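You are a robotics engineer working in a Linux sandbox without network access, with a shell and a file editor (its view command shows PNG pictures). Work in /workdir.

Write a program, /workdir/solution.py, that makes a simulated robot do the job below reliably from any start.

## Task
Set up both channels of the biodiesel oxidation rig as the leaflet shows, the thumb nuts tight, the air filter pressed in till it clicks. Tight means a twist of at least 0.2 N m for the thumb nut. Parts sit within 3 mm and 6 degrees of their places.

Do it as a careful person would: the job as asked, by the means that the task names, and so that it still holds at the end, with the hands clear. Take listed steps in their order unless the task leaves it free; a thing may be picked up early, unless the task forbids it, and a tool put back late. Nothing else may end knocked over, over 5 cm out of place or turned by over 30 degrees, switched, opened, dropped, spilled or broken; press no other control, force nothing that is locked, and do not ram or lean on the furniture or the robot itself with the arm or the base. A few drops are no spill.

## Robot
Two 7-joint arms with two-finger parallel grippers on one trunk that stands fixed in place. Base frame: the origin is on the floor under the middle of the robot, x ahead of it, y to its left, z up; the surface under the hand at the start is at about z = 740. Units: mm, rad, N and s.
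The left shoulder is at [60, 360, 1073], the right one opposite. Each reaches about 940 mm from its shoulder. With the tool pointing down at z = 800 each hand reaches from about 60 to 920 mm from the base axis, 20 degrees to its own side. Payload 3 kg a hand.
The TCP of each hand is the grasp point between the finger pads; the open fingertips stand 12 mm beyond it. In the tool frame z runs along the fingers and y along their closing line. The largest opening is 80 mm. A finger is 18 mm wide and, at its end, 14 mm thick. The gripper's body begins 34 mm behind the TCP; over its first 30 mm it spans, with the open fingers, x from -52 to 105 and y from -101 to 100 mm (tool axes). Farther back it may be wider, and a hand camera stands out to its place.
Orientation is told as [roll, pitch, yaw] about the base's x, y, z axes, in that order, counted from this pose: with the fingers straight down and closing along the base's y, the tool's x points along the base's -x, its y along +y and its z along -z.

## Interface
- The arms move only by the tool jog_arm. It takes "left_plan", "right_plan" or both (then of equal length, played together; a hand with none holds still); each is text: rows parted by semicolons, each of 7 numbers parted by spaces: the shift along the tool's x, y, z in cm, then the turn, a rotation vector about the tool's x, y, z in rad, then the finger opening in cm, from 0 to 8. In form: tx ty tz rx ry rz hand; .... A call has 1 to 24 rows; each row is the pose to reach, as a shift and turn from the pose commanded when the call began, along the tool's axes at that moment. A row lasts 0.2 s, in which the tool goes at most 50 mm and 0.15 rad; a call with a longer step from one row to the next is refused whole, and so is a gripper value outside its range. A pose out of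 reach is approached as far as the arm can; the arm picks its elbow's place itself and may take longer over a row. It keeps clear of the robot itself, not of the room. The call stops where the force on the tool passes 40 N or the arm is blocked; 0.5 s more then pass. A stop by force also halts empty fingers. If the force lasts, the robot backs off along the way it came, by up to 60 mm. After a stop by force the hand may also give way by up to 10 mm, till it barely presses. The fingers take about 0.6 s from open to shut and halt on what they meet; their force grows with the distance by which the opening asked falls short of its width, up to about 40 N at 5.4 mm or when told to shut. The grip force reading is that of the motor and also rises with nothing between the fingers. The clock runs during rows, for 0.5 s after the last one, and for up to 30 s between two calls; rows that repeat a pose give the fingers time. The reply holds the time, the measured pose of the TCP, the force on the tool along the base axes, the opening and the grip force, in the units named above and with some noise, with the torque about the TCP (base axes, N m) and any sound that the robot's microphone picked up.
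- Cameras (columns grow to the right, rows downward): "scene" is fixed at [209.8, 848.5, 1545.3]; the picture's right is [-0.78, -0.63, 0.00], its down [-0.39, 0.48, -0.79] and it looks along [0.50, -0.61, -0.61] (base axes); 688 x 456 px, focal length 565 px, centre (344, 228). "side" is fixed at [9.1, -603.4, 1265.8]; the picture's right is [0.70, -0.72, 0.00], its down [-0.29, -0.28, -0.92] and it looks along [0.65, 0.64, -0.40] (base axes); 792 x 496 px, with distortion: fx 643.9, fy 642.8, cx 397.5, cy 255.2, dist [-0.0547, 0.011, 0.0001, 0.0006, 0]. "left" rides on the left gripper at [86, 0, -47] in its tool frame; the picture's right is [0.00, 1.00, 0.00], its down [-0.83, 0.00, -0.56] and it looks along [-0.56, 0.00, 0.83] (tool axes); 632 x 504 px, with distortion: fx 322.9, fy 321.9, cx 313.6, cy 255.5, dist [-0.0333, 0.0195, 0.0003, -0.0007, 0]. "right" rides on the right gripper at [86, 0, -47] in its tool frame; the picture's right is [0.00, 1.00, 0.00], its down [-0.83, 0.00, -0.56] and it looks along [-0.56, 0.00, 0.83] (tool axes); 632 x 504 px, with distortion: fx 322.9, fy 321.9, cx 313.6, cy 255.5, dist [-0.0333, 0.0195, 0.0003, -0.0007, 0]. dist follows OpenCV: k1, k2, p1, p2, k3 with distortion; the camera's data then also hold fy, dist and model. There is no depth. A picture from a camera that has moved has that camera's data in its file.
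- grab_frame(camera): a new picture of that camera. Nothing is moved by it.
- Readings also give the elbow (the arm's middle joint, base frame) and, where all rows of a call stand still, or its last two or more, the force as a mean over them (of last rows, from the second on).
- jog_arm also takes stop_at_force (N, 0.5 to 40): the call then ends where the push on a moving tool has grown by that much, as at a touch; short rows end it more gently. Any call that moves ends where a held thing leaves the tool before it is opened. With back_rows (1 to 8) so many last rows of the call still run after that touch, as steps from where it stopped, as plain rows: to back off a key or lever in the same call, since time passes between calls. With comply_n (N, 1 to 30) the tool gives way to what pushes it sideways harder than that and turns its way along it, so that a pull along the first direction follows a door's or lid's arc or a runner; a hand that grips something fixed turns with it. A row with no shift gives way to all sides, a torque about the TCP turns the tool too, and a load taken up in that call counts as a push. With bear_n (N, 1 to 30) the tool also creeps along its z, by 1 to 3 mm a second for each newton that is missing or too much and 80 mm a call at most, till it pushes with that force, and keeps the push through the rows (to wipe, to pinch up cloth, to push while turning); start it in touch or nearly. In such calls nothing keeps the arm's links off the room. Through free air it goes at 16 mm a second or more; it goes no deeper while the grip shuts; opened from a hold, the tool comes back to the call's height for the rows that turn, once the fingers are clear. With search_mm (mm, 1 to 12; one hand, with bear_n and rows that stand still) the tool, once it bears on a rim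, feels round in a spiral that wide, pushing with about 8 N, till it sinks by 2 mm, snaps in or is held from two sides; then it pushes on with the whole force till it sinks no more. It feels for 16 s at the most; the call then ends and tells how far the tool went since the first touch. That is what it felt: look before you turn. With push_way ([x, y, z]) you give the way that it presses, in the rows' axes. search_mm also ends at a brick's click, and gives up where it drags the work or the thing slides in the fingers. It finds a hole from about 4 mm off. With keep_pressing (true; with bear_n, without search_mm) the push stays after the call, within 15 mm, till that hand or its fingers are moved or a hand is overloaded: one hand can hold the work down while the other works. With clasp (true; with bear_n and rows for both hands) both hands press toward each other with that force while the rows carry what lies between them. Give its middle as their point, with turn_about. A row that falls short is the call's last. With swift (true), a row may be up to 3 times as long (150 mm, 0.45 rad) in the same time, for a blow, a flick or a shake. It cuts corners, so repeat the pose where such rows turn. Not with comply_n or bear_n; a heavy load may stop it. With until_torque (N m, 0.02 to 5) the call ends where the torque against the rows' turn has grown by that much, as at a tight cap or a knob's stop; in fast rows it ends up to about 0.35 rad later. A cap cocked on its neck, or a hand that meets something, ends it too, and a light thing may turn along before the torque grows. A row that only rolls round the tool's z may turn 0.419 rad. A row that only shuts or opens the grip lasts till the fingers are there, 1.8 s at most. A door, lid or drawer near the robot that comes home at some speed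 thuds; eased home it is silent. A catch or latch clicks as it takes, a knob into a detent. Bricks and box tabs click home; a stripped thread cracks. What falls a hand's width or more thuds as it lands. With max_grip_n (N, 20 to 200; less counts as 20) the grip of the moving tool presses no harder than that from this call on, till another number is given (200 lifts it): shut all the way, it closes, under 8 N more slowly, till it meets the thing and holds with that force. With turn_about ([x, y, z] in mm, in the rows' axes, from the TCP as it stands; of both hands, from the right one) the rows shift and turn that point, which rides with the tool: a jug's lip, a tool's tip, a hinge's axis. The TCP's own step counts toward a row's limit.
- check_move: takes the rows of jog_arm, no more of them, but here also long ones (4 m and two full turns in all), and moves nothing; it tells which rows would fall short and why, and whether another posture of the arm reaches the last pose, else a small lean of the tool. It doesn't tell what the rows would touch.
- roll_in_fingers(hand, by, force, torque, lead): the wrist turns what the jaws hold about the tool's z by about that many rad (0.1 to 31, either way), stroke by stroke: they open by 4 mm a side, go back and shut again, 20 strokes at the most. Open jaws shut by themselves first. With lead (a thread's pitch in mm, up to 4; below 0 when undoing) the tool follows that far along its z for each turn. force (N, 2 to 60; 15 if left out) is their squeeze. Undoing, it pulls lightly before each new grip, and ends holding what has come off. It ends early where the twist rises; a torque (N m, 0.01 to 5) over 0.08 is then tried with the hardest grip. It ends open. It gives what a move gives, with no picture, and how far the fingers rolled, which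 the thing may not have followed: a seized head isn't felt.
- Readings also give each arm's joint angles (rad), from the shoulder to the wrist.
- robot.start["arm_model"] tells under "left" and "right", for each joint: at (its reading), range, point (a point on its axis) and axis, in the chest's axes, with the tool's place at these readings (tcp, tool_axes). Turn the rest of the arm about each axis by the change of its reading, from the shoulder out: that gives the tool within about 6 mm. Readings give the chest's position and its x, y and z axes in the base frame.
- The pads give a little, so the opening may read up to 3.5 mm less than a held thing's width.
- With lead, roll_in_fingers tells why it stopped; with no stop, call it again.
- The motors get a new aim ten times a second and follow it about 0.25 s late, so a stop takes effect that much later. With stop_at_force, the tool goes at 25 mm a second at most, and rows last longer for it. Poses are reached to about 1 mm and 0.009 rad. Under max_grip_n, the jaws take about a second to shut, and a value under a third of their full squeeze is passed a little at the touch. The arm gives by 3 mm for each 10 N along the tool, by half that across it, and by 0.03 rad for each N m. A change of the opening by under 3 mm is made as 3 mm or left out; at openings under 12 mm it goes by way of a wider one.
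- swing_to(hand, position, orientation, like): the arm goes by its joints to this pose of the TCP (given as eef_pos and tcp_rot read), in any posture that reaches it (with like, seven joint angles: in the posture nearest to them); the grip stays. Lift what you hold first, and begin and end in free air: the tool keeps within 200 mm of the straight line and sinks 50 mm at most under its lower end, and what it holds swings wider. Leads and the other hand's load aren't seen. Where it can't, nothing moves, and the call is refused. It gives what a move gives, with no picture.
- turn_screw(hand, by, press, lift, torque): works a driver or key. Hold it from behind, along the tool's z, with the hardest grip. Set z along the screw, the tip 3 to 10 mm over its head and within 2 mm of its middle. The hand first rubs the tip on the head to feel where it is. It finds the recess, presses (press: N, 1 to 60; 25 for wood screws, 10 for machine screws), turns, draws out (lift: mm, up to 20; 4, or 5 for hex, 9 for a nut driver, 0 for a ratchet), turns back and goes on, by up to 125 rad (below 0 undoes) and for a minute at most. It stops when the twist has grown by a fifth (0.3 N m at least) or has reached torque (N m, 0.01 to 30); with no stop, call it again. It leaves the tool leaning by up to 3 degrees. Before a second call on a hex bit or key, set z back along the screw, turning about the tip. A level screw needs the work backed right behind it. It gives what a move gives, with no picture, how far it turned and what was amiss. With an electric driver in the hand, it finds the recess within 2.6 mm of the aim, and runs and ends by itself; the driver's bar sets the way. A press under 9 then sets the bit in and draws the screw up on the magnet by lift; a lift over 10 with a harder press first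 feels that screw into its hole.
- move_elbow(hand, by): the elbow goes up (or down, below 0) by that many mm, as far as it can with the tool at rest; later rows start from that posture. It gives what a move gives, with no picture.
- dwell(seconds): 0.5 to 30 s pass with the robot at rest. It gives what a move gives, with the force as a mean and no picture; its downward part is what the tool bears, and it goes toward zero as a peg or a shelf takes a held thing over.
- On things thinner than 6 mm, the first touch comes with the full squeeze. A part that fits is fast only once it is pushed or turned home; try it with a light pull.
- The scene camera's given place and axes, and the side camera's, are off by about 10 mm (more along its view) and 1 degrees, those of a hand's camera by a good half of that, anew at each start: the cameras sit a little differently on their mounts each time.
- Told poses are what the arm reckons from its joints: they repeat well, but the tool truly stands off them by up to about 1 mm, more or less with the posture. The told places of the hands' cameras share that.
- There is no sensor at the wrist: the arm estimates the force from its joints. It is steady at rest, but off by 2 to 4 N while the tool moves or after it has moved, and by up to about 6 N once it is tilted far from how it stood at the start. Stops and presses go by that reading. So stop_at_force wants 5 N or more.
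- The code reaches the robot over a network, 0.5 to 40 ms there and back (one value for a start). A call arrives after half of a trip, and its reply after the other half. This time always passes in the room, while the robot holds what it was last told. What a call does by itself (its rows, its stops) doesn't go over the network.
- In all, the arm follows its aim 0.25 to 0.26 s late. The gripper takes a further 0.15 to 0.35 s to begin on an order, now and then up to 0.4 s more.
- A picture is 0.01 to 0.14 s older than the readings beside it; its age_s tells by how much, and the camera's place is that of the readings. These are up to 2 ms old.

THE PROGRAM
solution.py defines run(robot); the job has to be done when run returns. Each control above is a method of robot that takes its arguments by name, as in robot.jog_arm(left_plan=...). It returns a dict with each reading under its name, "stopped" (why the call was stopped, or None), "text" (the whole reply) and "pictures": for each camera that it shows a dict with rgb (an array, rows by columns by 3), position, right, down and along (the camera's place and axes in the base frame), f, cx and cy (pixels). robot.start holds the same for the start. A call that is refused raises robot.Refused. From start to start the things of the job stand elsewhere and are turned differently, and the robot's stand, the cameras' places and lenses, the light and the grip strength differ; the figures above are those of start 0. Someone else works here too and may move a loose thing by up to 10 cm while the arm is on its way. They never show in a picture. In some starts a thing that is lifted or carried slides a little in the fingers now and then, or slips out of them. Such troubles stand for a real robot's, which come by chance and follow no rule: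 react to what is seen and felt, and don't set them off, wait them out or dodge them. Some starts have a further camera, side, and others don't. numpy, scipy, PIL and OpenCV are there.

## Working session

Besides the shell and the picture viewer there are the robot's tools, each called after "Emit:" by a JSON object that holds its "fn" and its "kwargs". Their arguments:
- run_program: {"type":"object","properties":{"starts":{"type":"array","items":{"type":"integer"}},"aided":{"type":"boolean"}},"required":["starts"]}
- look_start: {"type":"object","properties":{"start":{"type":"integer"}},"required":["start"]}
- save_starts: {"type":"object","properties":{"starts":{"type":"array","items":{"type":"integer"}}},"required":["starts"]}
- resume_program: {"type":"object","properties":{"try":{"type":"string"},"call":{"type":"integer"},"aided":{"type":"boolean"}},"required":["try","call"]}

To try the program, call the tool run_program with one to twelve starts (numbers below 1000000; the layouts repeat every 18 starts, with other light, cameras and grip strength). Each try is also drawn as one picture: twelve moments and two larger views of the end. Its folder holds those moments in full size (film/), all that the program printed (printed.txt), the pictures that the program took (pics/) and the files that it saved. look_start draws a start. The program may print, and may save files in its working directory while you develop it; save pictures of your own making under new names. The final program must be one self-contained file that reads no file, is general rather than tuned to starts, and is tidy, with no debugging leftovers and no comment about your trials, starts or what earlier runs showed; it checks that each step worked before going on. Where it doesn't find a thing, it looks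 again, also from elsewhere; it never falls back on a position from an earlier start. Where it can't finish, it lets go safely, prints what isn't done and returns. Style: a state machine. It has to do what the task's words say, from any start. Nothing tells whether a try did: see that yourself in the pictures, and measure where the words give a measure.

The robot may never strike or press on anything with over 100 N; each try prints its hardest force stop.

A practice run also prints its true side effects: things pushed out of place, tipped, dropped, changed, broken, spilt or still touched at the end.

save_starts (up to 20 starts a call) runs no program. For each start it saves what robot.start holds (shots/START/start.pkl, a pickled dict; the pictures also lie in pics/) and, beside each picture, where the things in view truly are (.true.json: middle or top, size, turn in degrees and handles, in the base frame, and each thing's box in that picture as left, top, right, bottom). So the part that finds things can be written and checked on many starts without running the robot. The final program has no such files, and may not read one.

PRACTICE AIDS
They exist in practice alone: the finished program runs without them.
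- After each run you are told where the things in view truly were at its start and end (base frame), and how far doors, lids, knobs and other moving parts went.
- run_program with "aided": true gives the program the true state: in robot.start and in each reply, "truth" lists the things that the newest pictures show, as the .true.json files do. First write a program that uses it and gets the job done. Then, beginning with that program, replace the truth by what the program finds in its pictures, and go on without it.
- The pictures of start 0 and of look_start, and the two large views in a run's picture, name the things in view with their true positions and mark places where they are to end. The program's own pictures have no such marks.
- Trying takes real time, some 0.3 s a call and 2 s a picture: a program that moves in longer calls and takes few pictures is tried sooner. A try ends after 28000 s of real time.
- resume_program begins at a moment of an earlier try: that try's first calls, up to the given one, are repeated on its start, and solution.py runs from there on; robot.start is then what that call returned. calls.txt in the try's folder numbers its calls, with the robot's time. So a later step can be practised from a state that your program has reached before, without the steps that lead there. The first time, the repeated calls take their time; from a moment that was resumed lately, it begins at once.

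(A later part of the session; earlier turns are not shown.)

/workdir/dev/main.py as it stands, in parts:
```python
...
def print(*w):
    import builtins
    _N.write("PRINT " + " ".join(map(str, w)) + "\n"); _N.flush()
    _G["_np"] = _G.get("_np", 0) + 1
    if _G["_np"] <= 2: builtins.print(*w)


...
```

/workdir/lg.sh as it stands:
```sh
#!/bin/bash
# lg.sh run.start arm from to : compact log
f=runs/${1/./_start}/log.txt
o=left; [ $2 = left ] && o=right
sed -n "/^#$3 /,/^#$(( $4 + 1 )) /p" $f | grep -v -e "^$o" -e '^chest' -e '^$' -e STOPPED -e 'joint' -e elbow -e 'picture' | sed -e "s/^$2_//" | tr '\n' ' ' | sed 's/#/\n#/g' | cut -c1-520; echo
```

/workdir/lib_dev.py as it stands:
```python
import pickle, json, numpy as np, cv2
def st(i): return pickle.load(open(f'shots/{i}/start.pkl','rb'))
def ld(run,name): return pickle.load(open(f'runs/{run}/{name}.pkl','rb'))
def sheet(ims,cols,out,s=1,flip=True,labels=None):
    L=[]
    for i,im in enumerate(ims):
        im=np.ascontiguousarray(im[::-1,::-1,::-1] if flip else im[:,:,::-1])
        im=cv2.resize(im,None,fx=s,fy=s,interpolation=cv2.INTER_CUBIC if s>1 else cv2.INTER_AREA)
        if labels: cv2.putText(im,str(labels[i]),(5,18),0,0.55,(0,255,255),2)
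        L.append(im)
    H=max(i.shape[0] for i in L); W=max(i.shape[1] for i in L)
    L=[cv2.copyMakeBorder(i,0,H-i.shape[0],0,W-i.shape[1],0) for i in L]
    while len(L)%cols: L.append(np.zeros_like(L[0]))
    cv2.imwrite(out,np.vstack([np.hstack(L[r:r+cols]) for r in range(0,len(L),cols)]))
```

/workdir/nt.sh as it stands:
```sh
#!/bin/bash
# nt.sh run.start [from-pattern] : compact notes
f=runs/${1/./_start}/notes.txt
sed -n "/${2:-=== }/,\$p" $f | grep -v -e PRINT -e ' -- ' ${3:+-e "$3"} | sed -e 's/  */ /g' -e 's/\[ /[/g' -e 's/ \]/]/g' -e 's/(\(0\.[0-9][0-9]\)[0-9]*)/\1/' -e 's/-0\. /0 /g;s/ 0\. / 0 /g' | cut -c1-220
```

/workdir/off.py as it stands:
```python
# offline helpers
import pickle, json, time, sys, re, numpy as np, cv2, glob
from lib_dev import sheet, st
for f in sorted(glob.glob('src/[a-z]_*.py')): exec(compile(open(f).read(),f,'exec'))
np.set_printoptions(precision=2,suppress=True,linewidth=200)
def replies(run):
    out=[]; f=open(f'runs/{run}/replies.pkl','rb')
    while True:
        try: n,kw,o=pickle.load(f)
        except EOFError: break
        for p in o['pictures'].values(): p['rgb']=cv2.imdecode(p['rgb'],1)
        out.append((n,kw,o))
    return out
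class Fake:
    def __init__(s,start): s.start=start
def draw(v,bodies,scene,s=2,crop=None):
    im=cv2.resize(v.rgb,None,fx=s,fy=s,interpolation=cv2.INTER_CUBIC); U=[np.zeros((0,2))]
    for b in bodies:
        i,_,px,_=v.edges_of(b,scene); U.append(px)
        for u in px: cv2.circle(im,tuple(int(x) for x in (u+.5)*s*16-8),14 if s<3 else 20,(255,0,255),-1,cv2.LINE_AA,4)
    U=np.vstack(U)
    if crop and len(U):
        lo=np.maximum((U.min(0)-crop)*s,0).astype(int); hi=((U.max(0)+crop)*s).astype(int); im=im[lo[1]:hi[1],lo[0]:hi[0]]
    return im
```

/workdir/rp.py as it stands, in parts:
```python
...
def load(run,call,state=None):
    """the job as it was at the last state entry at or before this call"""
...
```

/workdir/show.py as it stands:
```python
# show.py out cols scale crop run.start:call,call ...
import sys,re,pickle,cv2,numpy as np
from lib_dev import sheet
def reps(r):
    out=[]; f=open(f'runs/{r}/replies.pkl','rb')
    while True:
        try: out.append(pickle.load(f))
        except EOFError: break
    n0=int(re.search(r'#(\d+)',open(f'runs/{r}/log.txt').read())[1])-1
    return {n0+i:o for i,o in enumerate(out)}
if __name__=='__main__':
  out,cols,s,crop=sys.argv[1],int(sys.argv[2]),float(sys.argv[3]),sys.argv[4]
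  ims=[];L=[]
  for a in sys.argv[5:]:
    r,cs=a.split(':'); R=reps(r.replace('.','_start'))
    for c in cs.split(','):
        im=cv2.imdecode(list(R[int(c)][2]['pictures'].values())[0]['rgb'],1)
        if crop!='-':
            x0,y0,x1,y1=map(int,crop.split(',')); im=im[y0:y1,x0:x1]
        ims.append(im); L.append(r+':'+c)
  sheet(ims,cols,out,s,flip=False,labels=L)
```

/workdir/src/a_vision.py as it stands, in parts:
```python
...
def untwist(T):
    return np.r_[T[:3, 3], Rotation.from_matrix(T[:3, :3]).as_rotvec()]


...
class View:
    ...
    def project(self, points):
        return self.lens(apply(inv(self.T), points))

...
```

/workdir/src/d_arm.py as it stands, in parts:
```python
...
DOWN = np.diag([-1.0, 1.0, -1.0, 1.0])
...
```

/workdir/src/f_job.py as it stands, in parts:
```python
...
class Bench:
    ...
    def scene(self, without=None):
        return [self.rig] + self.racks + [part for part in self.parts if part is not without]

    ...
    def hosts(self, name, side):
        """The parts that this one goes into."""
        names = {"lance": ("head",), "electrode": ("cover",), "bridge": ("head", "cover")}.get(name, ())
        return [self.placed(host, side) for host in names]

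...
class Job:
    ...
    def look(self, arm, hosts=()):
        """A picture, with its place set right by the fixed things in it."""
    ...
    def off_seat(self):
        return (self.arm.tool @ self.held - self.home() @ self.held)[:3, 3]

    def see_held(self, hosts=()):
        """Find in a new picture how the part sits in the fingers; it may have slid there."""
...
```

```bash
cd /workdir && python3 show.py v/a.png 3 0.85 - 012.11:28 012.10:158,160 012.2:141,143,145 012.16:250,253,256 && ./lg.sh 012.16 left 251 257
```

```text
#251 jog_arm {'left_plan': '2 rows .. 0.00815 0.02077 0.80449 -0.00010 0.00158 -0.00118 0.00000'} time_s: 425.4 eef_pos: [750.7, 84.2, 1027.7] tcp_rot: [-0.002, 0.0, -0.01] force: [-2.0, -0.1, 0.4] wrist_torque: [0.02, -0.32, 0.08] finger_gap: 11.3 grasp_force: 26.6 
#252 jog_arm {'left_plan': '19 rows .. -0.01879 0.03398 11.39302 0.00008 0.00047 0.00004 0.00000', 'stop_at_force': 8} time_s: 427.2 eef_pos: [751.2, 84.6, 1024.8] tcp_rot: [0.0, 0.0, -0.01] force: [-1.2, 0.3, -0.2] wrist_torque: [0.07, -0.1, 0.13] finger_gap: 11.3 grasp_force: 26.1 stopped in row 6 (left hand): the force on the tool changed by as much as was asked; the commanded pose now lies on the row's line, as far along as the tool got 
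#253 grab_frame {'camera': 'left'} taken 
#254 jog_arm {'left_plan': '2 rows .. -0.00094 0.00000 -0.00129 -0.00000 0.00000 0.00000 0.00000', 'bear_n': 10, 'search_mm': 4, 'push_way': [np.float64(-0.0002932556050048256), np.float64(0.0034374305619606213), np.float64(1.0000018969993056)]} time_s: 444.5 eef_pos: [754.0, 87.3, 1018.5] tcp_rot: [-0.003, 0.009, 0.012] force: [-0.2, -1.2, 6.9] mean force: [0.27, 0.04, 7.04] wrist_torque: [0.08, 0.17, 0.2] finger_gap: 11.6 grasp_force: 25.8 the left tool went since the first touch: [3.0, 2.9, -6.4] 
#255 jog_arm {'left_plan': '14 rows .. 0.04912 -0.03864 10.41706 -0.00128 -0.00972 0.02212 0.00000', 'stop_at_force': 8} time_s: 449.7 eef_pos: [751.9, 87.5, 924.3] tcp_rot: [0.002, -0.007, -0.014] force: [-1.1, -0.4, -0.6] wrist_torque: [0.04, -0.05, 0.04] finger_gap: 11.6 grasp_force: 25.7 stopped in row 10 (left hand): the force on the tool changed by as much as was asked; the commanded pose now lies on the row's line, as far along as the tool got 
#256 grab_frame {'camera': 'left'} taken 
#257 jog_arm {'left_plan': '2 rows .. -0.00095 0.00000 -0.00115 -0.00000 0.00000 -0.00000 0.00000', 'bear_n': 10, 'search_mm': 4, 'push_way': [np.float64(0.00661665319022213), np.float64(0.0008328483566025826), np.float64(0.9999856110737657)]} time_s: 454.1 eef_pos: [749.4, 88.6, 906.5] tcp_rot: [-0.002, 0.044, 0.0] force: [-2.1, -0.3, 1.3] mean force: [-4.04, -0.12, 4.85] wrist_torque: [0.13, -0.11, 0.03] finger_gap: 11.6 grasp_force: 26.1 the left tool went since the first touch: [-1.9, 2.2, -9.6] stopped in row 
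#258 jog_arm {'left_plan': '3 rows .. -0.00089 -0.00001 -0.00118 0.00000 0.00000 -0.00000 1.70000'} 
```

View /workdir/v/a.png

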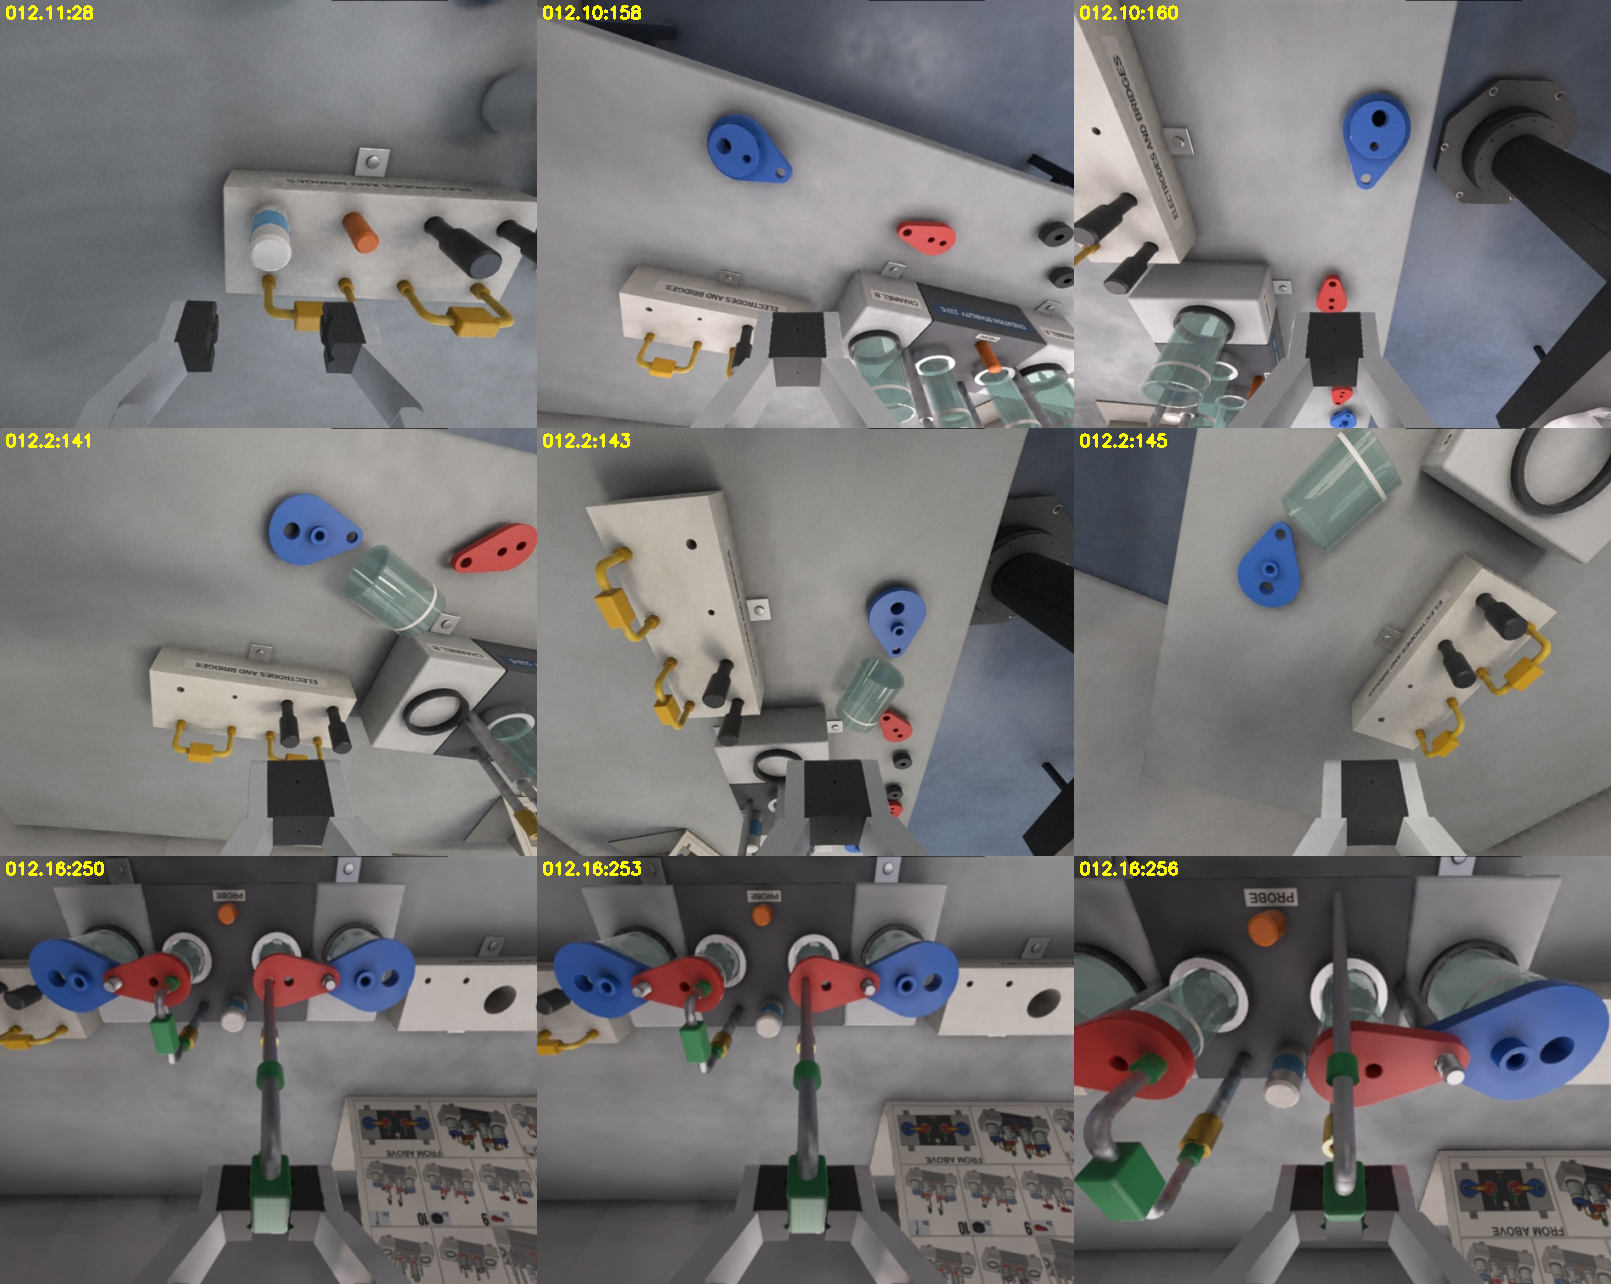

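```bash
cd /workdir && cat > o10.py <<'EOF'
import rp
from rp import *
rp.VERB=True
ims=[]
for run,call in (('012.16',250),('012.16',253),('012.16',236),('012.17',None)):
    if call is None: continue
    R=reps(run.replace('.','_start'))
    while R[call][0]!='grab_frame': call-=1
    job=load(run,call-1); job.robot.n=call-1; job.arm.gap=11.3
    V=[]; look=job.look
    job.look=lambda *a:(V.append(look(*a)),V[-1])[1]
    job.see_held(job.bench.hosts(*job.todo[0])); v=V[0]; p=job.part
    c=v.project(p.T[:3,3]); s=10
    x0,y0=int(c[0]-30),int(c[1]-30)
    raw=cv2.resize(v.rgb,None,fx=s,fy=s,interpolation=cv2.INTER_CUBIC)[y0*s:(y0+70)*s,x0*s:(x0+60)*s]
    im=draw(v,[p]+job.bench.hosts(*job.todo[0]),job.bench.scene(),s)[y0*s:(y0+70)*s,x0*s:(x0+60)*s]
    ims.append(np.vstack([raw,im])); print(call,job.off_seat(), untwist(job.held@DOWN))
cv2.imwrite('v/a.png',np.hstack(ims)[...,::-1])
EOF
python3 o10.py; ./nt.sh 012.16 "=== ..'cover', 1" look | head -12
```

```text
look [-0.16  0.24  0.03 -0.84 -0.72  0.36] [0.78 0.97 0.33 0.93] [315.  66.  36. 113.] [-0.1 -0.1  0.   0.  -0.   0. ]
in hand 0.81 0.80 [ 0.03 -0.01  0.05 -0.12 -0.28 -0.93] [  0.01  -0.     0.98  -0.35 -22.98  -0.53] 
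250 [ -0.09  -0.65 117.08] [ 25.66   0.69 143.05  -0.    -0.    -0.  ]
look [-0.18  0.18 -0.01 -0.55 -0.81  0.43] [0.79 0.93 0.3  0.88] [321.  61.  34. 115.] [-0.16  0.1  -0.   -0.   -0.   -0.  ]
in hand 0.81 0.76 [-0.01 -0.01 -0.08  0.5   2.37  0.  ] [-0.06 -0.01  0.22 -0.52 25.23 -2.43] 
253 [ -0.38  -0.27 105.85] [ 26.02   0.61 143.1   -0.     0.    -0.  ]
look [-0.23  0.46  0.24 -0.68 -0.29 -0.32] [0.51 0.9  0.   0.  ] [135.  68.   0.   0.] [0. 0. 0. 0. 0. 0.]
=== [('cover', 1)] call 162 t=279
 162 plan left False 7.08 [600.93 318.86 756.44] 1.15 [724.75 167.86 874.44] 1.57 0.00
 165 located 0.82 [0.2 -0.16 0 0. 0 -0.49]
 167 down None [0.45 -0.14 0.52 0 0. 0.]
 168 gap 53.10 [-0.2 -1.2 0.6]
 169 gripped [0.91] [184.] [0.18 -0.28 -0.01 0 0. 1.87] [-0.29 0.2 -0.64]
 170 SETBACK 1 recover
 170 SETBACK 2 search
 172 search ['cover'] [596.36 308.45 781.48] 0
 172 standing cover 0.97 [607.27 330.01 740. 0 0 -2.03] True
 172 standing head 0.41 [594.75 201.55 740. 0 0. -1.12] False
=== [('cover', 1)] call 172 t=295Traceback (most recent call last):
  File "/workdir/o10.py", line 12, in <module>
    job.see_held(job.bench.hosts(*job.todo[0])); v=V[0]; p=job.part
    ~~~~~~~~~~~~^^^^^^^^^^^^^^^^^^^^^^^^^^^^^^^
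  File "src/f_job.py", line 429, in see_held
    part.T = tool @ self.held
             ~~~~~^~~~~~~~~~~
ValueError: matmul: Input operand 1 does not have enough dimensions (has 0, gufunc core with signature (n?,k),(k,m?)->(n?,m?) requires 1)
```

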